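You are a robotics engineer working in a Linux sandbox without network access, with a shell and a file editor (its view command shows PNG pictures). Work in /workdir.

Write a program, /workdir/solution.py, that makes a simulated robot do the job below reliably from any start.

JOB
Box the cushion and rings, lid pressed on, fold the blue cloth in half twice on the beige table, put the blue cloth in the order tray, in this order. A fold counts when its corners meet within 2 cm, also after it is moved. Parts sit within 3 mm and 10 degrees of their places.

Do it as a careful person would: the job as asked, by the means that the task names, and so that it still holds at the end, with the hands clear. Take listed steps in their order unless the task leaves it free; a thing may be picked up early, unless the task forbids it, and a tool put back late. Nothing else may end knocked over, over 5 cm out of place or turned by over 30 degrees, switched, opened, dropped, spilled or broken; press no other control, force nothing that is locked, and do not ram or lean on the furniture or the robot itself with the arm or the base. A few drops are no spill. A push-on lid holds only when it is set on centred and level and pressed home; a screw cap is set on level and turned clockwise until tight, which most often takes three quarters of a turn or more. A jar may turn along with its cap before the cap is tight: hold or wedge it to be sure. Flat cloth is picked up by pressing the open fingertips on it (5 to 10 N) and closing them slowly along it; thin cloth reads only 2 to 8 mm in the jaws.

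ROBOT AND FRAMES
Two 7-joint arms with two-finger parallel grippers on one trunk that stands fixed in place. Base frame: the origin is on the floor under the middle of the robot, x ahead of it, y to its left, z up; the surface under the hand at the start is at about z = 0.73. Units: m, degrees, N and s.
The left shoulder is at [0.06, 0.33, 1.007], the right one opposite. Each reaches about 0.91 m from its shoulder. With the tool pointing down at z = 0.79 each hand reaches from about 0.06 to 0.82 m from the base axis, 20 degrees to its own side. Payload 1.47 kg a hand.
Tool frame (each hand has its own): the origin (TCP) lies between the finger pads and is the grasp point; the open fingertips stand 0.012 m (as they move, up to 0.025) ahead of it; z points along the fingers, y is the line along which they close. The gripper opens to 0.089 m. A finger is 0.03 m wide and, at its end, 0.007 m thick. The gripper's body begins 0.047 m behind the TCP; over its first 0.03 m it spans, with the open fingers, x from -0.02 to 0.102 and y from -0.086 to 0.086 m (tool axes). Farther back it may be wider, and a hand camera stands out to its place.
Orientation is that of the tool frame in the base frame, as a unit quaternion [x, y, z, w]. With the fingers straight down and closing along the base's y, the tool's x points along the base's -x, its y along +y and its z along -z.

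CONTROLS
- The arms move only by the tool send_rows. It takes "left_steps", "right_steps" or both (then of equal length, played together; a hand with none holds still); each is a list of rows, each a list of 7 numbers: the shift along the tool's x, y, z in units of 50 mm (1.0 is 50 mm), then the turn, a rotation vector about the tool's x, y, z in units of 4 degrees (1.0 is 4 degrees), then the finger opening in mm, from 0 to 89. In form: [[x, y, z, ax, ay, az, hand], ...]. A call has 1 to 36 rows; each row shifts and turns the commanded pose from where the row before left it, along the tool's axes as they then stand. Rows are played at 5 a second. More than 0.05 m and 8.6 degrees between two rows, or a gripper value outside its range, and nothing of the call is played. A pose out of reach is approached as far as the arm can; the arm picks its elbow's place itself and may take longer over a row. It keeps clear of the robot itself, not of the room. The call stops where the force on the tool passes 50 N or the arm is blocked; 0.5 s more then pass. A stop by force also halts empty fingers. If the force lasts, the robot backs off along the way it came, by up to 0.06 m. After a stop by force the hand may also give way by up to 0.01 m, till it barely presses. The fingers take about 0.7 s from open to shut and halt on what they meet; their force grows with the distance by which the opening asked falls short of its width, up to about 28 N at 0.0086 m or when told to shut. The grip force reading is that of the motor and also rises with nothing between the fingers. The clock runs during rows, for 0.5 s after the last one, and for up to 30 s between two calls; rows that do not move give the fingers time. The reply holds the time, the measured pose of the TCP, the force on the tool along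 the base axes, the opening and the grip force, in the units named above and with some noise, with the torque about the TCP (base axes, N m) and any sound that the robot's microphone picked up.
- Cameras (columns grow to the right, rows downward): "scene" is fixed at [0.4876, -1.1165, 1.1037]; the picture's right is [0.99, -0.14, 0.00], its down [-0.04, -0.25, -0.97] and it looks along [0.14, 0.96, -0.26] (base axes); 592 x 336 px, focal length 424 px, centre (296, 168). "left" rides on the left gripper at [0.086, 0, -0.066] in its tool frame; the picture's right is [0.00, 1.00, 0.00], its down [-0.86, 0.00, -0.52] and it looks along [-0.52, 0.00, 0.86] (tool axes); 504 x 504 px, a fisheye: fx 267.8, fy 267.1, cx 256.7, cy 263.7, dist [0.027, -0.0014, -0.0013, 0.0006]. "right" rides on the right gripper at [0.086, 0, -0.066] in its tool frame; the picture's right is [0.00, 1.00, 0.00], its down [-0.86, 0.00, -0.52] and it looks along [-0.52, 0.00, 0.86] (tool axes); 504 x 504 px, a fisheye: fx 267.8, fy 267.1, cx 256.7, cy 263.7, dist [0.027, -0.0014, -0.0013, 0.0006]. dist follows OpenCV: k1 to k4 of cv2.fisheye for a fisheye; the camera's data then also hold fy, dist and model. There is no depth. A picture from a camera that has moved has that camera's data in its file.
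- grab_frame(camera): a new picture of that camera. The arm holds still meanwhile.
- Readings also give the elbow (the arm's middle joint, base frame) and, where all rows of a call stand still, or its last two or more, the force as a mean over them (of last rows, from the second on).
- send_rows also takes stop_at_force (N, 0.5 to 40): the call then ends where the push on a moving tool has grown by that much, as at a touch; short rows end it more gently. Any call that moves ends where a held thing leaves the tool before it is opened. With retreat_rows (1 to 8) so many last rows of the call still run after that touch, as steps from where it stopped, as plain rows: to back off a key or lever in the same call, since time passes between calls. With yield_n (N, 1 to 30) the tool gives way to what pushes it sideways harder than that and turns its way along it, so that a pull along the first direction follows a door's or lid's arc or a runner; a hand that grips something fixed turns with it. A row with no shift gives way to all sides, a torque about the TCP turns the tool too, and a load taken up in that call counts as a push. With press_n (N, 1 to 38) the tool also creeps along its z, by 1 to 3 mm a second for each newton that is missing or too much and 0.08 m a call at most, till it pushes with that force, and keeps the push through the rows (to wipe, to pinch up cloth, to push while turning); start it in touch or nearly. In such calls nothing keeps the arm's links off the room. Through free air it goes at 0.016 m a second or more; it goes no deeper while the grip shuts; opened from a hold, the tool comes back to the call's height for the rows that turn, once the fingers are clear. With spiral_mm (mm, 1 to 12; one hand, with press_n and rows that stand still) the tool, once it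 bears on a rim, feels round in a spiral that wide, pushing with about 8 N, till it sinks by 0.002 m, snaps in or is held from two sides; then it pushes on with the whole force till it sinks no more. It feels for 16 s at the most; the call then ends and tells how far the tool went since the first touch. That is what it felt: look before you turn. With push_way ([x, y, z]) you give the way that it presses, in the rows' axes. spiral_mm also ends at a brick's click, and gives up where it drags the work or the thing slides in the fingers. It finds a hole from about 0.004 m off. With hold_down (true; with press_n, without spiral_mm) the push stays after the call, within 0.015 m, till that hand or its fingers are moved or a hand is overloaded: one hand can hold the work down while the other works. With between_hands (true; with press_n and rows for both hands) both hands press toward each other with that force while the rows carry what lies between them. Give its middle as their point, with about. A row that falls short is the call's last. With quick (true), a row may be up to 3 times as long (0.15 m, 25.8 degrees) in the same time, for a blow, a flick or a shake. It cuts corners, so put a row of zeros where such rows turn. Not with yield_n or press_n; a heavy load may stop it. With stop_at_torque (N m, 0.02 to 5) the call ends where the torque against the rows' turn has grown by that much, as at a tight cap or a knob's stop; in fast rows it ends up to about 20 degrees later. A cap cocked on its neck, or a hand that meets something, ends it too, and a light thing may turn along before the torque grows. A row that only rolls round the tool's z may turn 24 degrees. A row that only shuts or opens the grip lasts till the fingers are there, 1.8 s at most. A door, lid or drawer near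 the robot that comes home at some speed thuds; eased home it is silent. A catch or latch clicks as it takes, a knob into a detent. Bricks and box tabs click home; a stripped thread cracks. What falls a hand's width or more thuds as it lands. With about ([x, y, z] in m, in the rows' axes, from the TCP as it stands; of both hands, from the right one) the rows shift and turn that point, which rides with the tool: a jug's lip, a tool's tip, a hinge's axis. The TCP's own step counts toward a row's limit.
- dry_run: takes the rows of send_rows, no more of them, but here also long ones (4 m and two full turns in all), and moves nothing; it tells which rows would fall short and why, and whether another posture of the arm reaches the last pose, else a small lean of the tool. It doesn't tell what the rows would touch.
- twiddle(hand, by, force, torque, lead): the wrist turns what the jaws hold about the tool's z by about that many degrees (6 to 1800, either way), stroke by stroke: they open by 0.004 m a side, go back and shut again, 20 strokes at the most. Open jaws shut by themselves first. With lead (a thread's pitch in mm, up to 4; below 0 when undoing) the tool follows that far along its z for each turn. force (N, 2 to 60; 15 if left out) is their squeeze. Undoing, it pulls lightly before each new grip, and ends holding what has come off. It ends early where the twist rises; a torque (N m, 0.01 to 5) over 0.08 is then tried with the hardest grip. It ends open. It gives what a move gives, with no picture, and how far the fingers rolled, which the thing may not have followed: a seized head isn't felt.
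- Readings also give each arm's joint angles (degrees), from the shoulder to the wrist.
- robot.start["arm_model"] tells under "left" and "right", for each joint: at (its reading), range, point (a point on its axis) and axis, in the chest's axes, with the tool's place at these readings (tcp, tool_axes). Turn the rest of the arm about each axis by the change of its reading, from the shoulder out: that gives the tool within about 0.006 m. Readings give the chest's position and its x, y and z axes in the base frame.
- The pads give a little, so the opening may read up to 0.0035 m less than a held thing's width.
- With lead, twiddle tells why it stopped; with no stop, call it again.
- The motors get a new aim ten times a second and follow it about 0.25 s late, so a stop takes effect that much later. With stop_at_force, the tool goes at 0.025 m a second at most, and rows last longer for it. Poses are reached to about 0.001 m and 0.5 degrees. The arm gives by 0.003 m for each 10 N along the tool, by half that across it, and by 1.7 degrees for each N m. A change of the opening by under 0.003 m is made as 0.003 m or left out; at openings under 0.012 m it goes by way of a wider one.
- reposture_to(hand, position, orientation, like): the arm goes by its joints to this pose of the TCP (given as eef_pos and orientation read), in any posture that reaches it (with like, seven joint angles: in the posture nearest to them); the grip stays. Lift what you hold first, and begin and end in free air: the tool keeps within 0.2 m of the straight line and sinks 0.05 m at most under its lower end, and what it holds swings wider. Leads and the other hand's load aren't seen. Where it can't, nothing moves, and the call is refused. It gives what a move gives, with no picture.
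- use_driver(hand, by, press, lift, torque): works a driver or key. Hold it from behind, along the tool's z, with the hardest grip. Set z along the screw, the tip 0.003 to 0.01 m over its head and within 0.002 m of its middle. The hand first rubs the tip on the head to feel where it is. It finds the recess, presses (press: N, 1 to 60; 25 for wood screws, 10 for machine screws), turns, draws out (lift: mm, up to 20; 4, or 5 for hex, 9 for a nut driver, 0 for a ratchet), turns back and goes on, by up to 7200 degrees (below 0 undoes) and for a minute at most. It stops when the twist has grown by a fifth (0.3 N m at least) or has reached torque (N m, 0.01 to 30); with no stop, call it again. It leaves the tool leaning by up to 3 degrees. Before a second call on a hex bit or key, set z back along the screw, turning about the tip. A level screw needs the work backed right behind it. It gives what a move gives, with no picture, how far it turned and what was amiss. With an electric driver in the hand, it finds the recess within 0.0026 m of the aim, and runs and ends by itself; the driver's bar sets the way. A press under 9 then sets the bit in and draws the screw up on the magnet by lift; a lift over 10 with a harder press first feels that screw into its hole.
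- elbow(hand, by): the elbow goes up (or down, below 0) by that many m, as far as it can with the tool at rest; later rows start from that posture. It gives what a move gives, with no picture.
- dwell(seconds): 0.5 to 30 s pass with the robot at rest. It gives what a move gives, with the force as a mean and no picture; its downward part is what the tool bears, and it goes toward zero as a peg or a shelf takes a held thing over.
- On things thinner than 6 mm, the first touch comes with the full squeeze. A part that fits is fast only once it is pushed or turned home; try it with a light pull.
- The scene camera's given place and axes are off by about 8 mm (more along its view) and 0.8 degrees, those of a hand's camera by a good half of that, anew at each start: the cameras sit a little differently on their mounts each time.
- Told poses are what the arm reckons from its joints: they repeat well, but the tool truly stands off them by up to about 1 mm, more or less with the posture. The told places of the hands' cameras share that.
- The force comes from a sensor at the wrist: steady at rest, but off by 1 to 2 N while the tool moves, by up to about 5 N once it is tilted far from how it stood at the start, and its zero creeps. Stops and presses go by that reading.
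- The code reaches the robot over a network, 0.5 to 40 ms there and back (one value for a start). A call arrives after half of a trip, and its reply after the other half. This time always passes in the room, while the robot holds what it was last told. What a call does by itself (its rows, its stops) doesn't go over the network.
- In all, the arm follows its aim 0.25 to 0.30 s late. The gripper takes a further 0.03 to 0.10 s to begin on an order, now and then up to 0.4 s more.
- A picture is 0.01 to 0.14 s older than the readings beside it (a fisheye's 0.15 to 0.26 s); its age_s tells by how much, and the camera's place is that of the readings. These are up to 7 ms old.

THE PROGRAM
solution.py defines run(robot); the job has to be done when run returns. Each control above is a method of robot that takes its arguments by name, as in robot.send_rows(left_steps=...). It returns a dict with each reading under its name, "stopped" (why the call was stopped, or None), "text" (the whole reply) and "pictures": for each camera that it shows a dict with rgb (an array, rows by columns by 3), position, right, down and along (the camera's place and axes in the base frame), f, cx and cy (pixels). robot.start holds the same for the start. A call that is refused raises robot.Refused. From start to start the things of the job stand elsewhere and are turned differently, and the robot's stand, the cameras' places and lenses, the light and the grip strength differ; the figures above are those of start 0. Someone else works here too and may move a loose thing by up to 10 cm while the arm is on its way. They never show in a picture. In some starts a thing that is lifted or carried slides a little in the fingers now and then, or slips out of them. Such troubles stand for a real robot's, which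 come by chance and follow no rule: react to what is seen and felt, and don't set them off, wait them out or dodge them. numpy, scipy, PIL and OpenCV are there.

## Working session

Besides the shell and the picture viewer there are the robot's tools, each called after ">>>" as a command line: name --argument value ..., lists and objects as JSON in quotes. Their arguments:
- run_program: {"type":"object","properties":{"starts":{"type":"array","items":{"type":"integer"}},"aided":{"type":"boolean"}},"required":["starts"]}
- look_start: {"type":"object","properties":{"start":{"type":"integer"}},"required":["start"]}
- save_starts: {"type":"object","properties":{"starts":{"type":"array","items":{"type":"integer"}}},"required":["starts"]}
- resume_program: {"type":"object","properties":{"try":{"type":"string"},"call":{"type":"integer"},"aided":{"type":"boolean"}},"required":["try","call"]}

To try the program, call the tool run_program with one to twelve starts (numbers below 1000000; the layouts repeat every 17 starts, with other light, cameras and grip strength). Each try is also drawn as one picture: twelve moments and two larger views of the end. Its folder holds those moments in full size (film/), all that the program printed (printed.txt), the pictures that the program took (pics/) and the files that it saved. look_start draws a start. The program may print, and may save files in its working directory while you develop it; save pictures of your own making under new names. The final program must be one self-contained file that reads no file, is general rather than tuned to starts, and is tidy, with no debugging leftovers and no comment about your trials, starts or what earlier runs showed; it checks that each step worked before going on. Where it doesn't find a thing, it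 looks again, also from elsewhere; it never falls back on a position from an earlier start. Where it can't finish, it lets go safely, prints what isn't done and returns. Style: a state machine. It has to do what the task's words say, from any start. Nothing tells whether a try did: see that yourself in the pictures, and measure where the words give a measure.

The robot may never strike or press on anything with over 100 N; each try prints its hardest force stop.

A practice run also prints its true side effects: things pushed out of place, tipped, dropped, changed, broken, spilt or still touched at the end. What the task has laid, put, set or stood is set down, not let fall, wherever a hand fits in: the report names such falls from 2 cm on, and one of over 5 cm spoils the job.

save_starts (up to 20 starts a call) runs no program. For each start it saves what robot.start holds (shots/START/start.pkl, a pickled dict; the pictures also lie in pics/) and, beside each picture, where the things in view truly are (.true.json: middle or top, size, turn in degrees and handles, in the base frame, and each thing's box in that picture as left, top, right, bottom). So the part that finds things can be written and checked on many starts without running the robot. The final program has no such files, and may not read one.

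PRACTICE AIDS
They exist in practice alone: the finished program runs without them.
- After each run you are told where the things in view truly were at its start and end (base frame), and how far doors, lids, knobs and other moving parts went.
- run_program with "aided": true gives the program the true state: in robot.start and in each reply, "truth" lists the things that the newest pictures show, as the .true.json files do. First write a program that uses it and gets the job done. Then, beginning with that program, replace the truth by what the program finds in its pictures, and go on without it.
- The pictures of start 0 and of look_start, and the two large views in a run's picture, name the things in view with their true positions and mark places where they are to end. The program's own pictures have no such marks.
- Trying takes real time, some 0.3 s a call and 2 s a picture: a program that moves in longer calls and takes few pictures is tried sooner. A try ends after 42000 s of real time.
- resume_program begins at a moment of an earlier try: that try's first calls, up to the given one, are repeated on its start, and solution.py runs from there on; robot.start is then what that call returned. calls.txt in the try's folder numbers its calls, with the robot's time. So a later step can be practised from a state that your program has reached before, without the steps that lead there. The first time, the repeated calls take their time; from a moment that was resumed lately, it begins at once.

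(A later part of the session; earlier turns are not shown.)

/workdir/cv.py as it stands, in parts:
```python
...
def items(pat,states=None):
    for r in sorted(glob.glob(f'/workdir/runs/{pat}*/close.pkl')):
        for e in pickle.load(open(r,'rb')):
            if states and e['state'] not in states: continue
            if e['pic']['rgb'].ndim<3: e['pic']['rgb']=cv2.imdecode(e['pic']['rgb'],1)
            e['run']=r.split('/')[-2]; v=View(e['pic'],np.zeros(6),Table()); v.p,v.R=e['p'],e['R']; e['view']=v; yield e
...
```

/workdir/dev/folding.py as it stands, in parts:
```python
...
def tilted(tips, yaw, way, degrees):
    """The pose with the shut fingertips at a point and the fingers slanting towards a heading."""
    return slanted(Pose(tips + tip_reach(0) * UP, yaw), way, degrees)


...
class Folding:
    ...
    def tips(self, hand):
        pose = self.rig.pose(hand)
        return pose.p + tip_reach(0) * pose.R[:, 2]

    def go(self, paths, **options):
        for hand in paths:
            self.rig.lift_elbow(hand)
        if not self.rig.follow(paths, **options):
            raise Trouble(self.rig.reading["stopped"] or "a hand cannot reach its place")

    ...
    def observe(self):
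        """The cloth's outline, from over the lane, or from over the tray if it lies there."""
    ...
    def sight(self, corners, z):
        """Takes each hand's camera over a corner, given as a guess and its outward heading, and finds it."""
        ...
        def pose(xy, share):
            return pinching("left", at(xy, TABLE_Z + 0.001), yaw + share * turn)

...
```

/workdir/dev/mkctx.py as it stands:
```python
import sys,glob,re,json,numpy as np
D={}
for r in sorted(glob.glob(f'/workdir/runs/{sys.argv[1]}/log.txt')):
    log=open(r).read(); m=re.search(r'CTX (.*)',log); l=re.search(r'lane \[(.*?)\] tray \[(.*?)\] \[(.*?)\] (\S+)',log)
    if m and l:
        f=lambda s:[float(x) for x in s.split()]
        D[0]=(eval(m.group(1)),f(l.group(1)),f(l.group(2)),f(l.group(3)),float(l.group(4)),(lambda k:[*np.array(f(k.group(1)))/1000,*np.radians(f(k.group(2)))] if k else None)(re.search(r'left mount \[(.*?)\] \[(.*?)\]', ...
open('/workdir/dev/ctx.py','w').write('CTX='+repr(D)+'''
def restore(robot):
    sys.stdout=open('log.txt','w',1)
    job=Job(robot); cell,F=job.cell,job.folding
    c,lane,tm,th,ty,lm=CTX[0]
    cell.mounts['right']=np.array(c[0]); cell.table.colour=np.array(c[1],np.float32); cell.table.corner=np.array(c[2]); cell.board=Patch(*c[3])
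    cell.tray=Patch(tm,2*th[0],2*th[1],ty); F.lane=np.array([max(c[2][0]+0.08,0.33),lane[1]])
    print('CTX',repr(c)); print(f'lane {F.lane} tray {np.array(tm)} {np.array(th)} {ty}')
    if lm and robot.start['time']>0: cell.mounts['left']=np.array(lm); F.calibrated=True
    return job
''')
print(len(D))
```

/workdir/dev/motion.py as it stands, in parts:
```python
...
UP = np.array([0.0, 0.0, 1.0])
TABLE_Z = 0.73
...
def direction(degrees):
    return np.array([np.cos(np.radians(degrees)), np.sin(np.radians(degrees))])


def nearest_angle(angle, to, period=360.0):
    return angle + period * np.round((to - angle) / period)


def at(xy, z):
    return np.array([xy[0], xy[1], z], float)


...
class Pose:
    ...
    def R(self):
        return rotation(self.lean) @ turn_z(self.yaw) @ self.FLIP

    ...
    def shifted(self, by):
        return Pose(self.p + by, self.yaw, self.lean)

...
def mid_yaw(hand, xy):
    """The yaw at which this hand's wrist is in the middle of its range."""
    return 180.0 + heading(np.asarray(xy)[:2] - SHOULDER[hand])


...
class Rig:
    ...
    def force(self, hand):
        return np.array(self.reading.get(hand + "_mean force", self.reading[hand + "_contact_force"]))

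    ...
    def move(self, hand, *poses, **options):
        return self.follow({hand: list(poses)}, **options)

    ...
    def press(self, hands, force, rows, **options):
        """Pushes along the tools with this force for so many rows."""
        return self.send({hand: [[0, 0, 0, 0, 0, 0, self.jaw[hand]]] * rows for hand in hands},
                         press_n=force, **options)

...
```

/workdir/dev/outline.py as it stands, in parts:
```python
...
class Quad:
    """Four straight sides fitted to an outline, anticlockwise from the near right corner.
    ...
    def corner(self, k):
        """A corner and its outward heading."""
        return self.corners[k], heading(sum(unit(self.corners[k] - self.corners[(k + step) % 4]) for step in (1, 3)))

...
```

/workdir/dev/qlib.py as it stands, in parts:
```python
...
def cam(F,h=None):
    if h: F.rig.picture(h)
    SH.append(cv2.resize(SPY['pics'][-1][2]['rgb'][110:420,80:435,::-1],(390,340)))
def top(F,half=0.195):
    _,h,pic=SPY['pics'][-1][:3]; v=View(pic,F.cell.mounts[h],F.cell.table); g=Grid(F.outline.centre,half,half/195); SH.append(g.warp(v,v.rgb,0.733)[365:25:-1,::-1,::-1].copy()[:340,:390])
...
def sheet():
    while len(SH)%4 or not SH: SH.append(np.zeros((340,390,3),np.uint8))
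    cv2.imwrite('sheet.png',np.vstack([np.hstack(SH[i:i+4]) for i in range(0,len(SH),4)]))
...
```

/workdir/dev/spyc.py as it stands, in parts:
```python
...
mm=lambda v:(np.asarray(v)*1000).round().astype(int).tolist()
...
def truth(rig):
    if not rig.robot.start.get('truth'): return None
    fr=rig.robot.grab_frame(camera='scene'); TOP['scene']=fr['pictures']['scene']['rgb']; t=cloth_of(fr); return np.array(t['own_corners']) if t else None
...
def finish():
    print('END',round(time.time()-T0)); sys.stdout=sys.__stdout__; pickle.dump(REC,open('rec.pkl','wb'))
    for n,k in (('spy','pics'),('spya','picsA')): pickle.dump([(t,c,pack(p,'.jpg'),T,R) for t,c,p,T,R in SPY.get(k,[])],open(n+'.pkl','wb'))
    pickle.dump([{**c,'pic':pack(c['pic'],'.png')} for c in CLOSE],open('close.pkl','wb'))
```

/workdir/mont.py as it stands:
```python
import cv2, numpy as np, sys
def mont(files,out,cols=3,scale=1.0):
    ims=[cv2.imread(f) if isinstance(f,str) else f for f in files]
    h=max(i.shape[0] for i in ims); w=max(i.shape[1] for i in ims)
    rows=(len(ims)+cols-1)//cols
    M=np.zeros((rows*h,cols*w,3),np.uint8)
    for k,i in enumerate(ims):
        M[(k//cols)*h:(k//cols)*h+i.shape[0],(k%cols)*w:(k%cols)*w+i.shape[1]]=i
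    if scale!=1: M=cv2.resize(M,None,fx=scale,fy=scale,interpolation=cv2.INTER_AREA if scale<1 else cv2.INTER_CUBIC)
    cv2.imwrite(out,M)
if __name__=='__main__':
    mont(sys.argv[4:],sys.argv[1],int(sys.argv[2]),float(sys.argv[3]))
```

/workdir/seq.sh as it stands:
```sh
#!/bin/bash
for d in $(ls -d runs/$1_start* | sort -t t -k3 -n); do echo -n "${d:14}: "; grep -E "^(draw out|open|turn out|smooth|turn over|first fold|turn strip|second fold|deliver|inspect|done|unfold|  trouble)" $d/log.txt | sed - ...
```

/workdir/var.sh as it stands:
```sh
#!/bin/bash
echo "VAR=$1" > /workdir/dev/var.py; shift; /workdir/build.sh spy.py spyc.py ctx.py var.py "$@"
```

```bash
cd /workdir && cat dev/outline.py dev/full.py dev/mlib.py; grep -n "def deliver" -A45 dev/folding_v8.py; grep -n TRAY_TRACK dev/folding_v8.py
```

```text
# --------------------------------------------------------------------------
# The cloth's outline
# --------------------------------------------------------------------------

CLOTH_SIDE = 0.30


def cloth_pixels(view):
    return ((view.blue > 0.21) & (view.green > 0.06) & (view.blue > 0.6 * view.green)).astype(np.float32)


class Leg:
    """The straight stretch of an outline that begins at a vertex."""

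    def __init__(self, rim):
        away = np.maximum.accumulate(np.linalg.norm(rim - rim[0], axis=1))
        self.length = 0.05
        for _ in range(4):
            points = rim[(away > 0.008) & (away < max(self.length - 0.008, 0.025))]
            self.origin = points.mean(0)
            self.way = np.linalg.svd(points - self.origin, full_matrices=False)[2][0]
            self.way *= np.sign(self.way @ (self.origin - rim[0]))
            off = np.abs((rim - self.origin) @ [-self.way[1], self.way[0]])
            self.length = away[np.argmax((off > 0.006) & (away > 0.015))]


class Corner:
    """A vertex of the outline, with the straight legs on both its sides."""

    def __init__(self, rim, index):
        rim = np.roll(rim, -index, 0)
        self.p = rim[0]
        self.legs = first, second = Leg(rim), Leg(np.roll(rim[::-1], 1, 0))
        self.inward = unit(first.way + second.way)
        self.angle = (heading(second.way) - heading(first.way)) % 360
        self.sharp = False
        if 55 < self.angle < 125:
            share = np.linalg.solve(np.stack([first.way, -second.way], 1), second.origin - first.origin)[0]
            meet = first.origin + share * first.way
            away = np.linalg.norm(rim - meet, axis=1)
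            self.sharp = away.min() < np.interp(min(first.length, second.length), [0.06, 0.14], [0.009, 0.02])
            if self.sharp:
                self.p = meet if away.min() < 0.009 else rim[np.argmin(away)]

    @property
    def clean(self):
        """Whether it looks like one of the cloth's own corners, lying flat."""
        return self.sharp and abs(self.angle - 90) < 13 and min(leg.length for leg in self.legs) > 0.05


def plainest(corners):
    """Of these corners, the clean one with the longest legs; None if none is clean."""
    return max((corner for corner in corners if corner.clean),
               key=lambda corner: min(leg.length for leg in corner.legs), default=None)


class Outline:
    """The cloth as seen from above. Its rim and its corners run anticlockwise."""

    def __init__(self, view, around):
        grid, z = Grid(around, 0.4, 0.001), TABLE_Z + 0.002
        mask = (grid.warp(view, cloth_pixels(view), z) > 0.5) & (view.table.depth(grid.points(z)) > -0.015)
        mask = ndimage.binary_fill_holes(largest(ndimage.binary_opening(mask, iterations=2)))
        self.cover = mask.sum() * grid.cell ** 2 / CLOTH_SIDE ** 2
        self.found = self.cover > 0.06
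        if not self.found:
            return
        contour = max(cv2.findContours(mask.astype(np.uint8), cv2.RETR_EXTERNAL, cv2.CHAIN_APPROX_NONE)[0], key=len)
        self.rim = grid.to_xy(contour[:, 0])
        self.inside = grid.to_xy(np.argwhere(mask)[::3, ::-1])
        self.centre = self.inside.mean(0)
        vertices = grid.to_xy(cv2.approxPolyDP(contour, 0.004 / grid.cell, True)[:, 0])
        corners = [Corner(self.rim, np.argmin(np.linalg.norm(self.rim - p, axis=1))) for p in vertices]
        self.corners = [corner for corner in corners if corner.angle < 150]

    def inward(self, point, radius=0.045):
        near = self.inside[np.linalg.norm(self.inside - point, axis=1) < radius]
        return unit((near.mean(0) if len(near) else self.centre) - point)

    def farthest(self, point):
        return self.rim[np.argmax(np.linalg.norm(self.rim - point, axis=1))]

    def hems(self):
        """Pairs of clean corners with a straight side of the cloth's length between them."""
        clean = [corner for corner in self.corners if corner.clean]
        return [(a, b) for a in clean for b in clean
                if abs(np.linalg.norm(b.p - a.p) - CLOTH_SIDE) < 0.035 and a.legs[0].way @ unit(b.p - a.p) > 0.98
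                and b.legs[1].way @ unit(a.p - b.p) > 0.98]


class Quad:
    """Four straight sides fitted to an outline, anticlockwise from the near right corner.

    Its flaw is the greatest distance between it and the outline.
    """

    def __init__(self, outline):
        rim = outline.rim
        yaw = nearest_angle(long_side(rim)[3], 0, 90)
        marks = [np.argmax(rim @ direction(yaw + turn)) for turn in (225, 315, 45, 135)]
        normals, offsets = [], []
        for k in range(4):
            side = np.roll(rim, -marks[k], 0)[:max(8, (marks[(k + 1) % 4] - marks[k]) % len(rim))]
            side = side[len(side) // 12:len(side) - len(side) // 12]
            normals.append(np.linalg.svd(side - side.mean(0), full_matrices=False)[2][1])
            offsets.append(normals[-1] @ side.mean(0))
        self.corners = np.array([np.linalg.lstsq([normals[k - 1], normals[k]], [offsets[k - 1], offsets[k]],
                                                 rcond=None)[0] for k in range(4)])
        ends = np.roll(self.corners, -1, 0)
        self.middles, self.sides = (self.corners + ends) / 2, np.linalg.norm(ends - self.corners, axis=1)
        apart = np.linalg.norm(np.linspace(self.corners, ends, 120).reshape(-1, 1, 2) - rim[::2], axis=2)
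        self.flaw = max(apart.min(0).max(), apart.min(1).max())

    def corner(self, k):
        """A corner and its outward heading."""
        return self.corners[k], heading(sum(unit(self.corners[k] - self.corners[(k + step) % 4]) for step in (1, 3)))

    def measures(self, length, width, within, flaw=0.015):
        """Whether it is a rectangle of this size, length along x and width along y."""
        return self.flaw < flaw and np.abs(self.sides - (length, width, length, width)).max() < within


def close_corner(view, guess, outward, z):
    """Where two edges of the cloth meet near a guess, in a view from close by; None if they do not show."""
    cell, axes = 0.0005, np.array([direction(outward - 45), direction(outward + 45)])
    steps = np.arange(-0.09, 0.05, cell)
    points = guess + steps[:, None, None] * axes[0] + steps[None, :, None] * axes[1]
    mask = view.sample(cloth_pixels(view), view.project(np.insert(points, 2, z, axis=2))) > 0.5
    mask = largest(ndimage.binary_opening(mask, iterations=2))
    cells = np.argwhere(mask)
    tip = cells[np.argmax(cells.sum(1))] if len(cells) else np.zeros(2, int)
    if tip.min() < 0.04 / cell or tip.max() > len(steps) - 4:
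        return None
    slopes, offsets = [], []
    for image, end in ((mask, tip[1]), (mask.T, tip[0])):
        along = np.arange(max(0, end - round(0.055 / cell)), end - round(0.008 / cell))
        edge = len(steps) - 0.5 - np.argmax(image[::-1, along], axis=0)
        slope = theilslopes(edge, along)[0]
        offset = np.median(edge - slope * along)
        if abs(slope) > 0.4 or np.median(np.abs(edge - slope * along - offset)) > 0.002 / cell:
            return None
        slopes.append(slope)
        offsets.append(offset)
    return guess + (steps[0] + cell * np.linalg.solve([[1, -slopes[0]], [-slopes[1], 1]], offsets)) @ axes


def mount_from_point(views, sightings, z):
    """The mounting error that makes a camera's sightings of one point agree."""
    pixels = [view.project(at(xy, z)) for view, xy in zip(views, sightings)]
    doubt = spread(4, 4, 4, 0.5, 0.5, 0.5)

    def misses(trial):
        for view in views:
            view.remount(trial * doubt)
        places = np.array([view.on_plane(pixel, z)[:2] for view, pixel in zip(views, pixels)])
        return np.concatenate([(places - places.mean(0)).ravel() / 0.0007, trial])

    return least_squares(misses, np.zeros(6)).x * doubt
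def capped(job,minutes):
    def wrap(st):
        f=st.step
        def g():
            if time.time()-T0>60*minutes:
                for s in job.states.values(): s.tries=0
                raise Trouble('time cap')
            return f()
        st.step=g
    for st in job.states.values(): wrap(st)
VIEWS=[(0.02,0.17,0),(0.075,0.14,0),(0.13,0.12,15),(0.075,0.08,25),(0.02,0.085,25)]
def shots(F,h,k,tag,views):
    xy,out=k; LAST['quiet']=True
    for i,(d,z,tilt) in enumerate(views):
        LAST['state']=tag+str(i)
        try:
            p=tilted(np.zeros(3),nearest_angle(out+180,mid_yaw(h,xy)),out+180,tilt); p=Pose(at(xy+d*direction(out),TABLE_Z+z)-p.R@(0.086,0,-0.066),p.yaw,p.lean)
            if not in_reach(h,p): print('shot far',tag,i); continue
            if i==0: F.withdraw({h:p},jaw=89,rest=2)
            else: F.go({h:[p]},rest=2)
            close_corner(F.cell.look(h),xy,out,TABLE_Z+0.006)
        except Trouble as e: print('shot',e)
    LAST['state']=''; LAST['quiet']=False
def gaps(F):
    C=truth(F.rig); D=np.linalg.norm((C[:,None]-C[None])[...,:2],axis=2)
    return np.sort(D,1)[:,1].max(),D.max()
def extras(job):
    F=job.folding; su=job.states['size up'].step; ins=job.states['inspect'].step
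    def size_up():
        n=su(); Q=Quad(F.outline)
        if n=='second fold':
            for k in (0,1): shots(F,'right',Q.corner(k),'strip',VIEWS[:2]+VIEWS[3:4])
        if n=='deliver' and F.open_way==225:
            shots(F,'right',Q.corner(0),'square',VIEWS)
        return n
    def inspect():
        try: r=ins()
        finally:
            if F.outline.found:
                Q=Quad(F.outline); shots(F,'left',Q.corner(np.argmax(Q.corners@direction(F.open_way))),'tray',VIEWS)
        if time.time()-T0<60*(CAP-20): F.folds,F.draws=0,1; raise Trouble('AGAIN')
        return r
    job.states['size up'].step=size_up; job.states['inspect'].step=inspect
CAP=100
def run(robot):
    sys.stdout=open('log.txt','w',1)
    job=Job(robot); extras(job); capped(job,CAP)
    try: job.run()
    finally: finish()
def tippic(F,h,t,w=200,hh=170):
    F.rig.picture(h); im=SPY['pics'][-1][2]['rgb'][400-hh:400,257-w//2:257+w//2,::-1]
    SH.append(cv2.convertScaleAbs(cv2.resize(im,(390,340),interpolation=cv2.INTER_CUBIC),alpha=140/im.mean())); label(t)
def note(F,h,t):
    rig=F.rig; p=rig.pose(h); w=rig.width(h); M=p.R.T@np.array(rig.reading[h+'_moment']); f=p.R.T@rig.force(h)
    tip=p.p+tip_reach(w)*p.R[:,2]
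    print(f"       {t} w{w*1000:.1f} G{rig.squeeze(h):.0f} z{(tip[2]-TABLE_Z)*1000:.1f} cant{np.degrees(np.arcsin(p.R[2,1])):.1f} Fy{f[1]:.1f} Fz{f[2]:.1f} arm{-M[0]/min(f[2],-1)*1000:.0f}")
def stepstroke(F,h,jaws,way,force,thickness):
    rig=F.rig; start,first,poses=rig.pose(h),rig.jaw[h],[]
    for jaw in jaws:
        pose=start.shifted((tip_reach(first/1000)-tip_reach(jaw/1000))*start.R[:,2])
        if way is not None:
            pose=slanted(pose,way,cant(jaw,thickness)-cant(first,thickness)).shifted(abs(jaw-first)/2000*at(direction(way),0))
        poses.append(pose)
    rig.send({h:[[*row[:6],jaw] for row,jaw in zip(rig.rows(h,poses),jaws)]},press_n=force,hold_down=True)
def offs(F,t):
    C=truth(F.rig); o=LAST['order']; d=[','.join(map(str,mm(C[k]-C[o[0]]))) for k in o[1:]]
    print('       '+t,*d,'L1',mm(C[o[0]]-LAST['T0'][o[0]])[:2],'XY',mm(max(np.linalg.norm((a-b)[:2]) for a in C for b in C)),'3D',mm(max(np.linalg.norm(a-b) for a in C for b in C)))
def strip_corners(F):
    T=truth(F.rig); o=np.argsort(T[:,1]); r=sorted(o[:2],key=lambda i:T[i,2]); LAST['order']=[r[0],r[1]]+sorted(o[2:],key=lambda i:(i-r[0])%2); LAST['T0']=T
    return {'right':T[o[:2],:2].mean(0),'left':T[o[2:],:2].mean(0)}
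def nudge(F,h,edge,outward,by=12,force=4,span=40,thick=0.006,floor=0.0,level=True,pics=True):
    rig=F.rig; xy=edge+(0.002-span/2000)*direction(outward); yaw=nearest_angle(outward+90,mid_yaw(h,xy),180)
    down=slanted(pinching(h,at(xy,TABLE_Z+floor+0.001),yaw),outward+180,cant(span,thick))
    F.withdraw({h:down.at_height(Cell.TRAVEL_Z)},jaw=span); F.go({h:[down.shifted(0.025*UP)]})
    F.touch({h:down},force); note(F,h,'touch')
    if level: rig.press([h],force,4,yield_n=1); note(F,h,'level')
    if pics: tippic(F,h,'down',260,220)
    F.stroke(np.linspace(span,span-by,round(by/4)+1)[1:],{h:outward},force,-thick); note(F,h,'closed'); rec(rig,'nudging')
    if pics: tippic(F,h,'closed',260,220)
    F.go({h:[rig.pose(h).shifted(0.04*UP)]},step=0.013); rec(rig,'nudged')
619:    def deliver(self):
620-        """Squeezes the corner where the creases meet, and draws the cloth low over a corner of the tray."""
621-        corner, outward = Quad(self.outline).corner(2)
622-        self.find_tray()
623-        tray = self.cell.tray
624-        ahead = direction(nearest_angle(tray.yaw + 45, 110, 90))
625-        place, gate = corner - 0.027 * direction(outward), tray.middle - 0.22 * ahead
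626-        self.pinch({"left": place}, {"left": outward}, 89, 4)
627-        track = [at(xy, TABLE_Z + 0.015)
628-                 for xy in curve(place, place + 0.07 * direction(outward), gate - 0.07 * ahead, gate)]
629-        track += [at(tray.middle + along * ahead, TABLE_Z + height) for along, height in self.TRAY_TRACK]
630-        path, tail = [], place - 0.1 * direction(outward)
631-        for tips in track:
632-            tail = tips[:2] + 0.1 * unit(tail - tips[:2])
633-            path.append(reaching("left", tips, heading(tips[:2] - tail)))
634-        self.go({"left": path}, step=0.018, rest=1)
635-        self.check_holds()
636-        self.drop()
637-        self.open_way = heading(-ahead)
638-        return "inspect"
639-
640-    def inspect(self):
641-        self.outline = Outline(self.find_tray(), self.cell.tray.middle)
642-        if not self.outline.found or self.cell.tray.distance(self.outline.rim).max() > -0.002 \
643-                or not Quad(self.outline).measures(0.153, 0.153, 0.025, 0.02):
644-            self.folds, self.draws = 0, 1
645-            raise Trouble("the cloth does not lie folded in the tray")
646-        return "done"
83:    TRAY_TRACK = ((-0.185, 0.055), (-0.12, 0.088), (-0.06, 0.092), (0.01, 0.09), (0.055, 0.05), (0.085, 0.012))
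629:        track += [at(tray.middle + along * ahead, TABLE_Z + height) for along, height in self.TRAY_TRACK]
```

```bash
cd /workdir && cat dev/q28.py dev/qlib.py; grep -n "def " dev/motion.py; sed -n '/def press/,/^$/p;/def send/,/^$/p;/def move/,/^$/p;/def follow/,/^$/p;/def tip_reach/,/^$/p' dev/motion.py; cat cv.py; cat at.py
```

```text
def run(robot):
    job=restore(robot); F=job.folding; rig=F.rig; h='left'
    for k,v in VAR.get('set',{}).items(): setattr(F,k,v)
    try:
        F.outline=F.observe(); LAST['order']=VAR.get('order'); top(F,0.13)
        for n in ('check_holds','iron'):
            def w(n=n,f=getattr(F,n)):
                def g(*a,**k):
                    handpic(F,h,n); return f(*a,**k)
                setattr(F,n,g)
            w()
        F.deliver(); LAST['state']='deliver'; handpic(F,h,'dropped')
        try: F.inspect()
        except Trouble as e: print(e)
        top(F,0.13); Q=Quad(F.outline); xy,out=Q.corner(np.argmax(Q.corners@direction(F.open_way)))
        for off,z in ((-0.1,0.055),):
            F.withdraw({h:reaching(h,at(xy+off*direction(out),TABLE_Z+0.08),nearest_angle(out+180,mid_yaw(h,xy)))},jaw=20)
            F.go({h:[reaching(h,at(xy+off*direction(out),TABLE_Z+z),nearest_angle(out+180,mid_yaw(h,xy)))]},rest=2); cam(F,h)
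    except Trouble as e: print('TROUBLE',e)
    finally: sheet(); finish()
def scene(F): truth(F.rig); SH.append(cv2.resize(TOP['scene'][60:210,190:362,::-1],(390,340)))
def cam(F,h=None):
    if h: F.rig.picture(h)
    SH.append(cv2.resize(SPY['pics'][-1][2]['rgb'][110:420,80:435,::-1],(390,340)))
def top(F,half=0.195):
    _,h,pic=SPY['pics'][-1][:3]; v=View(pic,F.cell.mounts[h],F.cell.table); g=Grid(F.outline.centre,half,half/195); SH.append(g.warp(v,v.rgb,0.733)[365:25:-1,::-1,::-1].copy()[:340,:390])
def label(t): cv2.putText(SH[-1],str(t),(5,22),0,0.7,(0,255,255),2)
def sheet():
    while len(SH)%4 or not SH: SH.append(np.zeros((340,390,3),np.uint8))
    cv2.imwrite('sheet.png',np.vstack([np.hstack(SH[i:i+4]) for i in range(0,len(SH),4)]))
LAST['quiet']=True
def close(F,pair,z):
    try: F.sight(pair,z)
    except Trouble as e: print(e)
    for c in CLOSE[-len(pair):]:
        im=c['pic']['rgb'][130:400,100:410,::-1]; SH.append(cv2.convertScaleAbs(cv2.resize(im,(390,340)),alpha=150/im.mean())); label(c['hand'])
def handpic(F,h,t):
    F.rig.picture(h); im=SPY['pics'][-1][2]['rgb'][190:460,100:410,::-1]; SH.append(cv2.convertScaleAbs(cv2.resize(im,(390,340)),alpha=130/im.mean())); label(t)
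18:def rotation(vector):
22:def rotvec(matrix):
26:def turn_z(degrees):
30:def unit(vector):
35:def heading(vector):
39:def direction(degrees):
43:def nearest_angle(angle, to, period=360.0):
47:def at(xy, z):
51:def tip_reach(opening):
66:    def __init__(self, p, yaw, lean=(0.0, 0.0, 0.0)):
72:    def R(self):
76:    def of(cls, p, R, yaw_near):
82:    def shifted(self, by):
85:    def at_height(self, z):
88:    def toward(self, other, share):
94:def mid_yaw(hand, xy):
99:def in_reach(hand, pose, farthest=0.635):
118:    def __init__(self, robot):
125:    def pose(self, hand):
131:    def width(self, hand):
134:    def squeeze(self, hand):
137:    def force(self, hand):
141:    def stopped(self):
144:    def send(self, rows, **options):
153:    def sample(self, paths, step, turn):
170:    def rows(self, hand, poses, jaw=None):
180:    def follow(self, paths, jaw=None, step=0.045, turn=8.0, rest=0, **options):
191:    def move(self, hand, *poses, **options):
194:    def unwind(self, hand):
209:    def lift_elbow(self, hand):
215:    def set_jaws(self, hands, opening, rows=1, **options):
221:    def press(self, hands, force, rows, **options):
226:    def shut(self, hand, opening=0.0):
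234:    def picture(self, camera):
def tip_reach(opening):
    """How far the fingertips stand ahead of the TCP at this opening (m)."""
    return float(np.interp(opening, [0.0, 0.02, 0.04, 0.055, 0.07, 0.089],
                           [0.0250, 0.0250, 0.0238, 0.0217, 0.0184, 0.012]))

    def send(self, rows, **options):
        steps = {hand + "_steps": [[float(v) for v in row] for row in rows[hand]] for hand in rows}
        self.reading = self.robot.send_rows(**steps, **options)
        self.short = any("out of reach" in key for key in self.reading)
        self.sounds += str(self.reading.get("heard", ""))
        for hand in rows:
            self.jaw[hand] = rows[hand][-1][6]
        return not (self.stopped or self.short)

    def follow(self, paths, jaw=None, step=0.045, turn=8.0, rest=0, **options):
        """Plays a list of poses for each hand; False if it was stopped or fell short."""
        poses = self.sample(paths, step, turn)
        for hand in poses:
            poses[hand] += poses[hand][-1:] * rest
        for first in range(0, len(next(iter(poses.values()))), 36):
            rows = {hand: self.rows(hand, poses[hand][first:first + 36], jaw) for hand in poses}
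            if not self.send(rows, **options):
                return False
        return True

    def move(self, hand, *poses, **options):
        return self.follow({hand: list(poses)}, **options)

    def press(self, hands, force, rows, **options):
        """Pushes along the tools with this force for so many rows."""
        return self.send({hand: [[0, 0, 0, 0, 0, 0, self.jaw[hand]]] * rows for hand in hands},
                         press_n=force, **options)

# usage: cv.py PATTERN states cols scale [mark]
import sys,glob,pickle,numpy as np,cv2
exec(open('/workdir/dev/motion.py').read()); exec(open('/workdir/dev/camera.py').read())
from mont import mont
def items(pat,states=None):
    for r in sorted(glob.glob(f'/workdir/runs/{pat}*/close.pkl')):
        for e in pickle.load(open(r,'rb')):
            if states and e['state'] not in states: continue
            if e['pic']['rgb'].ndim<3: e['pic']['rgb']=cv2.imdecode(e['pic']['rgb'],1)
            e['run']=r.split('/')[-2]; v=View(e['pic'],np.zeros(6),Table()); v.p,v.R=e['p'],e['R']; e['view']=v; yield e
if __name__=='__main__':
    L=[]
    for e in items(sys.argv[1],sys.argv[2].split(',')):
        v=e['view']; im=v.rgb[...,::-1].copy()
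        c=v.project(at(e['guess'],e['z'])); x,y=int(c[0]),int(c[1])
        if e['C'] is not None:
            for q in v.project(np.array(e['C'])): cv2.circle(im,(int(round(q[0])),int(round(q[1]))),1,(0,0,255),-1)
        x=np.clip(x,90,414);y=np.clip(y,70,394)
        im=cv2.resize(im[y-70:y+110,x-90:x+90],None,fx=2,fy=2,interpolation=cv2.INTER_CUBIC)
        cv2.putText(im,e['run'][-2:]+e['hand'][0]+' %d'%e['t'],(5,20),0,0.6,(0,255,255),2); L.append(im)
    print(len(L)); mont(L[:int(sys.argv[5]) if len(sys.argv)>5 else 99],'v/a.png',int(sys.argv[3]),float(sys.argv[4]))
# usage: at.py run state [nth] -> call number after which that state begins
import sys,re
L=open(f'runs/{sys.argv[1]}/log.txt').read().split('\n'); n=int(sys.argv[3]) if len(sys.argv)>3 else 1
i=[k for k,l in enumerate(L) if l==sys.argv[2]][n-1]
t=[float(m.group(1)) for l in L[:i] if (m:=re.match(r' *(\d+\.\d) ',l))][-1]
c=[l.split() for l in open(f'runs/{sys.argv[1]}/calls.txt') if l[0].isdigit()]
print(sys.argv[1],sys.argv[2],t,[x[0] for x in c if float(x[1])<=t+0.05][-1])
```

```bash
cd /workdir && ./seq.sh 121 2>/dev/null | cut -c1-900; ls runs | tail -15
```

```text
94: ! D o o ! o O s F1 t F2 DL i ! D ! D ! D o D ! D ! D o D ! D ! D o o ! o D ! D ! D ! ! 
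95: D o o F1 ! s F1 t F2 DL i ! D o o s T s T s T s F1 ! F1 ! F1 ! F1 ! F1 ! F1 ! F1 ! F1 ! F1 ! F1 ! F1 ! F1 ! 
96: D o o O ! s T F1 t F2 DL ! i ! D ! D ! D o D o D o o o o D o s T F1 ! 
97: D o o D ! D ! D o D o o o o D ! D ! D ! D o o s T F1 t D ! D ! D o o D o D o ! 
98: D o D o D o o o O F1 t F2 DL i ! D ! D ! D o D o D o D o D o o ! 
99: D o o O F1 ! F1 ! F1 t F2 DL i ! D ! D o D o o s F1 t F2 DL i ! D o o ! 
100: D o o O F1 t F2 DL i ! D o D ! D o D o o s F1 t F2 ! F2 DL ! i ! D o o ! 
101: D o o ! o D o o s T s T s T s T s T s T s T s T s T s T s T s T ! 
102: D ! D o O s T s F1 t F2 DL i ! D ! D ! D o D o D ! D ! D ! D ! D o o D o o s T ! 
103: D o o D ! D ! D ! ! D o o s F1 t F2 DL i ! D o o D ! D o D o o ! 
104: D o o ! o s F1 t F2 DL i ! D o o F1 t F2 D o o F1 t F2 D ! 
105: D o o o o D ! D ! D o D o D o D o o D o o D o ! o o D o D o ! 
118_start92
119_start92
120_start92
121_start100
121_start101
121_start102
121_start103
121_start104
121_start105
121_start94
121_start95
121_start96
121_start97
121_start98
121_start99
```

```bash
cd /workdir && python3 dev/mkctx.py 105_start92 >/dev/null; cat > dev/q31.py <<'EOF'
def probe(F,h,xy,out,t,force=5):
    rig=F.rig; yaw=nearest_angle(out+90,mid_yaw(h,xy),180)
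    down=tilted(at(xy-(t-0.007)*direction(out),TABLE_Z-0.002),yaw,0,0)
    F.go({h:[down.shifted(0.022*UP)]},jaw=0)
    rig.move(h,down,step=0.004,stop_at_force=2.5)
    res=[]
    for f in force:
        rig.press([h],f,6); p=rig.pose(h)
        res.append(f"z{(F.tips(h)[2]-TABLE_Z)*1000:.2f} F{rig.force(h)[2]:.1f} M{np.round(p.R.T@np.array(rig.reading[h+'_moment'])*1000)[:2]}")
    C=truth(rig)
    F.go({h:[down.shifted(0.022*UP)]})
    print('   probe',round(t*1000),*res,'depths',mm((xy-C[:,:2])@direction(out)),'lat',mm((xy-C[:,:2])@direction(out+90)),'z',mm(C[:,2]-TABLE_Z),'t',round(rig.reading['time'],1))
def run(robot):
    job=restore(robot); F=job.folding; rig=F.rig; h='right'
    try:
        F.outline=F.observe(); top(F,0.13); Q=Quad(F.outline); xy,out=Q.corner(0)
        xy=F.sight({h:(xy,out)},TABLE_Z+0.006)[h]; cam(F)
        for t in (-6,4,8,12,16,20,26,36,55,20,12,-6): probe(F,h,xy,out,t/1000,(4,8))
        F.sight({h:(xy,out)},TABLE_Z+0.006); cam(F)
    except Trouble as e: print('TROUBLE',e)
    finally: sheet(); finish()
EOF
./var.sh "dict()" qlib.py mlib.py q31.py; sed -n '/^def truth/,/^def /p' dev/spy.py dev/spyc.py | head -30
```

```text
def truth(rig):
    if not rig.robot.start.get('truth'): return None
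    fr=rig.robot.grab_frame(camera='scene'); TOP['scene']=fr['pictures']['scene']['rgb']; t=cloth_of(fr); return np.array(t['own_corners']) if t else None
def tpx(q): return (int((q[1]-TOP['c'][1])*1000+260),int((q[0]-TOP['c'][0])*1000+240))
```

>>> resume_program --try "105_start92" --call 373 --aided true

```text
start 92: the program ran to its end; ended at 685 s after 80 calls; force stops 0; side effects: none; picture: runs/122_start92/film.png
truly, at the start (base frame, m): ring box middle [0.479, -0.032, 0.738], turned 5.0 degrees; ring cushion middle [0.529, -0.284, 0.747], turned -161.0 degrees; copper ring middle [0.385, -0.2, 0.75], turned -110.0 degrees; copper ring middle [0.526, -0.119, 0.741], turned -130.0 degrees; copper ring middle [0.311, -0.214, 0.75], turned 80.0 degrees; ring box lid middle [0.51, -0.215, 0.751], turned 177.0 degrees; blue cloth middle [0.482, 0.215, 0.746], its own corners [[0.531, 0.117, 0.731], [0.491, 0.215, 0.731], [0.406, 0.355, 0.731], [0.553, 0.213, 0.731]], 26% lying open; beige table top [0.646, 0.152, 0.73], turned 90.0 degrees; order tray top [0.44, 0.492, 0.734], turned -105.0 degrees; grey work board middle [0.38, -0.213, 0.737], turned -84.0 degrees; order tray middle [0.44, 0.492, 0.744], turned -105.0 degrees
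truly, at the end (base frame, m): ring box middle [0.692, -0.252, 0.738], turned -2.0 degrees; ring cushion middle [0.693, -0.252, 0.746], turned 179.0 degrees; copper ring middle [0.666, -0.251, 0.758], turned 179.0 degrees; copper ring middle [0.72, -0.253, 0.758], turned 179.0 degrees; copper ring middle [0.692, -0.252, 0.758], turned -1.0 degrees; ring box lid middle [0.692, -0.252, 0.762], turned 178.0 degrees; blue cloth middle [0.406, 0.086, 0.735], its own corners [[0.339, 0.014, 0.742], [0.334, 0.009, 0.739], [0.347, -0.003, 0.734], [0.35, -0.003, 0.731]], 27% lying open; beige table top [0.646, 0.152, 0.73], turned 90.0 degrees; order tray top [0.44, 0.492, 0.734], turned -105.0 degrees; grey work board middle [0.38, -0.213, 0.737], turned -84.0 degrees; order tray middle [0.44, 0.492, 0.744], turned -105.0 degrees
```

```bash
cd /workdir; grep probe runs/122_start92/log.txt runs/122_start92/printed.txt | cut -d: -f2-
```

```text
   probe -6 z-0.80 F4.4 M[-36.   4.] z-0.80 F7.7 M[-31.  26.] depths [12, 7, 5, 3] lat [15, 15, 0, -3] z [18, 15, 7, 1] t 603.6
   probe 4 z-0.80 F3.6 M[ 63. -65.] z-0.80 F8.0 M[-36. -74.] depths [12, 7, 5, 4] lat [15, 15, 0, -4] z [18, 15, 7, 1] t 610.8
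   probe 8 z0.90 F3.6 M[-13. -15.] z0.70 F7.5 M[ -5. -22.] depths [12, 10, 6, 6] lat [15, 15, -1, -4] z [17, 13, 0, 0] t 617.8
   probe 12 z1.50 F3.7 M[-8.  6.] z1.40 F7.2 M[-1. 14.] depths [13, 6, 5, 6] lat [16, 18, -2, -4] z [2, 0, 1, 0] t 624.8
   probe 16 z2.40 F3.7 M[-37. -60.] z2.10 F7.2 M[-21. -87.] depths [12, 4, 4, 6] lat [16, 18, -1, -4] z [2, 0, 1, 1] t 632.0
   probe 20 z3.20 F3.7 M[ -4. -36.] z3.00 F6.9 M[  2. -28.] depths [12, 5, 5, 6] lat [16, 18, -2, -4] z [2, 1, 3, 1] t 638.8
   probe 26 z3.70 F3.6 M[-26. -31.] z3.30 F7.3 M[-24. -45.] depths [13, 6, 5, 6] lat [18, 20, 0, -4] z [3, 1, 5, 1] t 645.7
   probe 36 z3.80 F3.5 M[-69. -20.] z3.60 F7.3 M[-123.  -54.] depths [12, 6, 6, 6] lat [16, 18, -1, -3] z [4, 2, 5, 1] t 652.5
   probe 55 z3.70 F3.3 M[-59.  23.] z3.30 F7.4 M[-110.   40.] depths [15, 7, 7, 7] lat [17, 18, -1, -4] z [11, 8, 9, 1] t 659.2
   probe 20 z2.80 F3.7 M[  2. -28.] z2.60 F7.2 M[-32. -38.] depths [12, 6, 6, 7] lat [16, 18, -1, -4] z [2, 1, 2, 1] t 666.1
   probe 12 z1.40 F3.9 M[-58.   9.] z1.20 F6.9 M[-24.  33.] depths [14, 7, 7, 8] lat [15, 18, -2, -5] z [3, 0, 1, 0] t 673.0
   probe -6 z-0.60 F4.2 M[-83. -22.] z-0.60 F7.7 M[-90. -29.] depths [13, 6, 5, 7] lat [16, 16, -2, -4] z [12, 9, 4, 1] t 680.1
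```

View /workdir/runs/122_start92/sheet.png

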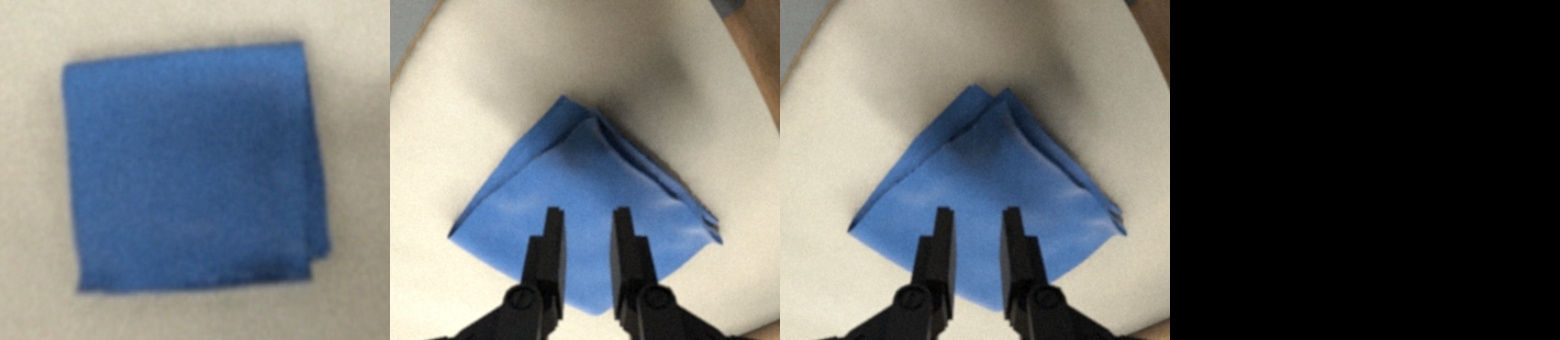

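```bash
cd /workdir && cat > st.py <<'EOF'
# usage: st.py RUN -> sim time per state
import sys,re,glob,collections,numpy as np
T=collections.defaultdict(list)
for f in sorted(glob.glob(f'runs/{sys.argv[1]}*/log.txt')):
    cur=None;t=t0=0;bad=False
    for l in open(f):
        l=l.rstrip()
        if m:=re.match(r' *(\d+\.\d) ',l): t=float(m.group(1))
        elif 'trouble' in l: bad=True
        elif re.fullmatch('[a-z ]+',l) and not l.startswith(' '):
            if cur: T[cur+('!' if bad else '')].append(t-t0)
            cur,t0,bad=l,t,False
for k,v in T.items(): print(f'{k:14s} n{len(v):4d} mean {np.mean(v):5.0f} total {sum(v):6.0f}')
EOF
python3 st.py 121; sed -n '/^inspect/,$p' runs/121_start94/log.txt | cut -c1-170 | head -70; nproc
```

```text
survey         n  12 mean     9 total    108
set box        n  12 mean    17 total    199
calibrate      n  12 mean    20 total    242
cushion        n  12 mean    34 total    413
ring           n  49 mean    21 total   1036
lid            n  12 mean    30 total    363
press          n  12 mean     0 total      0
lane           n  12 mean     8 total     94
size up        n 218 mean    21 total   4646
draw out       n  59 mean    18 total   1064
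open           n  95 mean    29 total   2735
turn out       n   5 mean    19 total     97
first fold     n  15 mean    68 total   1020
turn strip     n  14 mean     8 total    108
second fold    n  13 mean    99 total   1292
deliver        n  11 mean    61 total    672
flatten        n   9 mean    16 total    147
inspect!       n  11 mean     4 total     39
draw out!      n  35 mean    16 total    575
smooth         n  28 mean     0 total      0
second fold!   n   1 mean    80 total     80
flatten!       n   2 mean     0 total      0
open!          n   5 mean    36 total    178
turn over      n  20 mean    13 total    260
cushion!       n   1 mean     3 total      3
first fold!    n  15 mean     9 total    135
turn out!      n   1 mean    15 total     15
inspect
 758.4   delive final    6,-18,2 16,-24,1 34,-14,20 XY 37 3D 42
 761.6 inspect top11 cover 0.29 true [42, 19, 12, 28] quad [169, 167, 159, 151] flaw 11 in tray -0.022
  trouble: AGAIN
size up
 779.4 observe top12 cover 0.29 true [42, 19, 12, 28] quad [169, 166, 160, 151] flaw 10
draw out
 794.0 pinch l 0.0mm 23N l@[422, 361] lean 0 cant 0
  trouble: the cloth is not between the fingers
size up
 813.1 observe top13 cover 0.29 true [44, 19, 13, 29] quad [168, 164, 160, 151] flaw 10
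draw out
 826.4 pinch l 0.0mm 22N l@[432, 349] lean 0 cant -0
  trouble: the cloth is not between the fingers
size up
 845.1 observe top14 cover 0.29 true [44, 18, 14, 31] quad [169, 163, 159, 152] flaw 9
draw out
 864.3 pinch l 4.3mm 6N l@[440, 341] lean 0 cant -0
open
 879.4 observe top15 cover 0.35
size up
 898.1 observe top16 cover 0.37
draw out
 913.1 pinch l 1.4mm 28N l@[530, 8] lean 0 cant 0
  trouble: the cloth is not between the fingers
size up
 928.5 observe top17 cover 0.37
draw out
 942.0 pinch l 0.0mm 23N l@[539, -5] lean 0 cant 0
  trouble: the cloth is not between the fingers
size up
 957.3 observe top18 cover 0.38
draw out
 977.0 pinch l 4.7mm 28N l@[543, -24] lean 1 cant -1
open
 992.3 observe top19 cover 0.37
size up
1008.3 observe top20 cover 0.39
draw out
1021.9 pinch l 0.0mm 23N l@[511, 2] lean 0 cant -0
  trouble: the cloth is not between the fingers
size up
1036.7 observe top21 cover 0.38
draw out
1050.4 pinch l 0.7mm 28N l@[525, -1] lean 0 cant -0
  trouble: the cloth is not between the fingers
size up
1065.1 observe top22 cover 0.39
draw out
1087.8 pinch l 7.6mm 12N l@[534, -12] lean 1 cant 0
open
1104.0 observe top23 cover 0.49
1120.4 pinch r 2.5mm 28N r@[571, -7] lean 0 cant 0
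open
1145.7 observe top24 cover 0.65 true [289, 259, 99, 305] quad [106, 269, 307, 337] flaw 12
1156.7 pinch r 2.5mm 28N r@[570, 43] lean 0 cant -0
1162.5 send {'stopped in row 4 (left hand)': 'the held thing left the tool; the commanded pose is now the measured one'} stopped in row 4 (left hand): the held thing left
  trouble: stopped in row 4 (left hand): the held thing left the tool; the commanded pose is now the measured one
open
size up
1208.3 observe top25 cover 0.17 true [93, 101, 99, 86] quad [92, 163, 130, 139] flaw 23
draw out
1227.4 pinch l 1.4mm 28N l@[397, -28] lean 0 cant -0
  trouble: the cloth is not between the fingers
size up
1242.8 observe top26 cover 0.17
draw out
1257.2 pinch l 0.0mm 23N l@[389, -23] lean 0 cant -0
  trouble: the cloth is not between the fingers
size up
2
```

```bash
cd /workdir && cat tops2.py; ls runs/121_start94 | head -20; ls runs/121_start94/top* | wc -l
```

```text
# usage: tops2.py scale cols run... : top pictures of runs in sequence
import sys,glob,cv2,numpy as np
from mont import mont
F=[]
for r in sys.argv[3:]:
    r,_,rng=r.partition(':'); l=sorted(glob.glob(f'runs/{r}/top*.png'))
    if rng: a,b=rng.split('-'); l=l[int(a)-1:int(b)]
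    l=[cv2.imread(f) for f in l]; cv2.putText(l[0],r.split('_')[-1],(5,45),0,0.8,(0,255,0),2); F+=l
mont(F,'v/a.png',int(sys.argv[2]),float(sys.argv[1]))
calls.txt
close.pkl
film
film.png
log.txt
pics
printed.txt
rec.pkl
solution.py
spy.pkl
spya.pkl
top01.png
top02.png
top03.png
top04.png
top05.png
top06.png
top07.png
top08.png
top09.png
27
```

```bash
cd /workdir && grep -E "top[0-9]+" runs/121_start101/log.txt | sed -n 8,24p | cut -c1-120; grep -E "top[0-9]+" runs/121_start95/log.txt | sed -n 13,24p | cut -c1-120; python3 tops2.py 0.6 5 121_start101:9-18 121_start95:14-23
```

```text
 450.2 observe top8 cover 1.03
 494.0 observe top9 cover 1.04 true [308, 264, 271, 312] quad [319, 311, 290, 309] flaw 29
 543.9 observe top10 cover 1.05
 591.5 observe top11 cover 1.06
 641.2 observe top12 cover 1.05
 684.8 observe top13 cover 1.06
 732.0 observe top14 cover 1.06
 774.9 observe top15 cover 1.04
 825.6 observe top16 cover 1.07
 871.4 observe top17 cover 1.07 true [316, 277, 286, 313] quad [311, 315, 302, 313] flaw 27
 919.4 observe top18 cover 1.07
 966.3 observe top19 cover 1.08 true [317, 284, 286, 311] quad [308, 311, 308, 316] flaw 19
1015.0 observe top20 cover 0.97 true [309, 228, 281, 257] quad [274, 315, 278, 315] flaw 26
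1057.4 observe top21 cover 1.08
1106.8 observe top22 cover 1.00 true [314, 266, 277, 259] quad [279, 314, 287, 314] flaw 14
1150.0 observe top23 cover 0.97 true [314, 264, 270, 251] quad [269, 307, 289, 317] flaw 14
1201.3 observe top24 cover 1.06 true [310, 274, 274, 310] quad [302, 314, 307, 311] flaw 29
 766.9 observe top13 cover 0.43
 812.2 observe top14 cover 1.05
 857.3 observe top15 cover 1.05 true [311, 266, 259, 309] quad [305, 318, 305, 304] flaw 30
 908.6 observe top16 cover 1.06
 955.9 observe top17 cover 1.08 true [315, 289, 281, 310] quad [315, 312, 306, 313] flaw 17
1006.4 observe top18 cover 1.08 true [312, 285, 282, 308] quad [308, 314, 312, 313] flaw 22
1056.2 observe top19 cover 0.94 true [315, 260, 189, 297] quad [311, 325, 267, 275] flaw 17
1107.2 observe top20 cover 1.07 true [310, 286, 271, 304] quad [313, 309, 304, 313] flaw 23
1152.6 observe top21 cover 1.08 true [314, 302, 293, 307] quad [314, 312, 304, 314] flaw 8
1161.9 observe top22 cover 1.08 true [314, 302, 293, 307] quad [314, 311, 303, 313] flaw 8
1170.3 observe top23 cover 1.08 true [314, 302, 293, 307] quad [315, 312, 303, 314] flaw 8
1179.0 observe top24 cover 1.08 true [314, 302, 293, 307] quad [314, 312, 303, 314] flaw 8
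```

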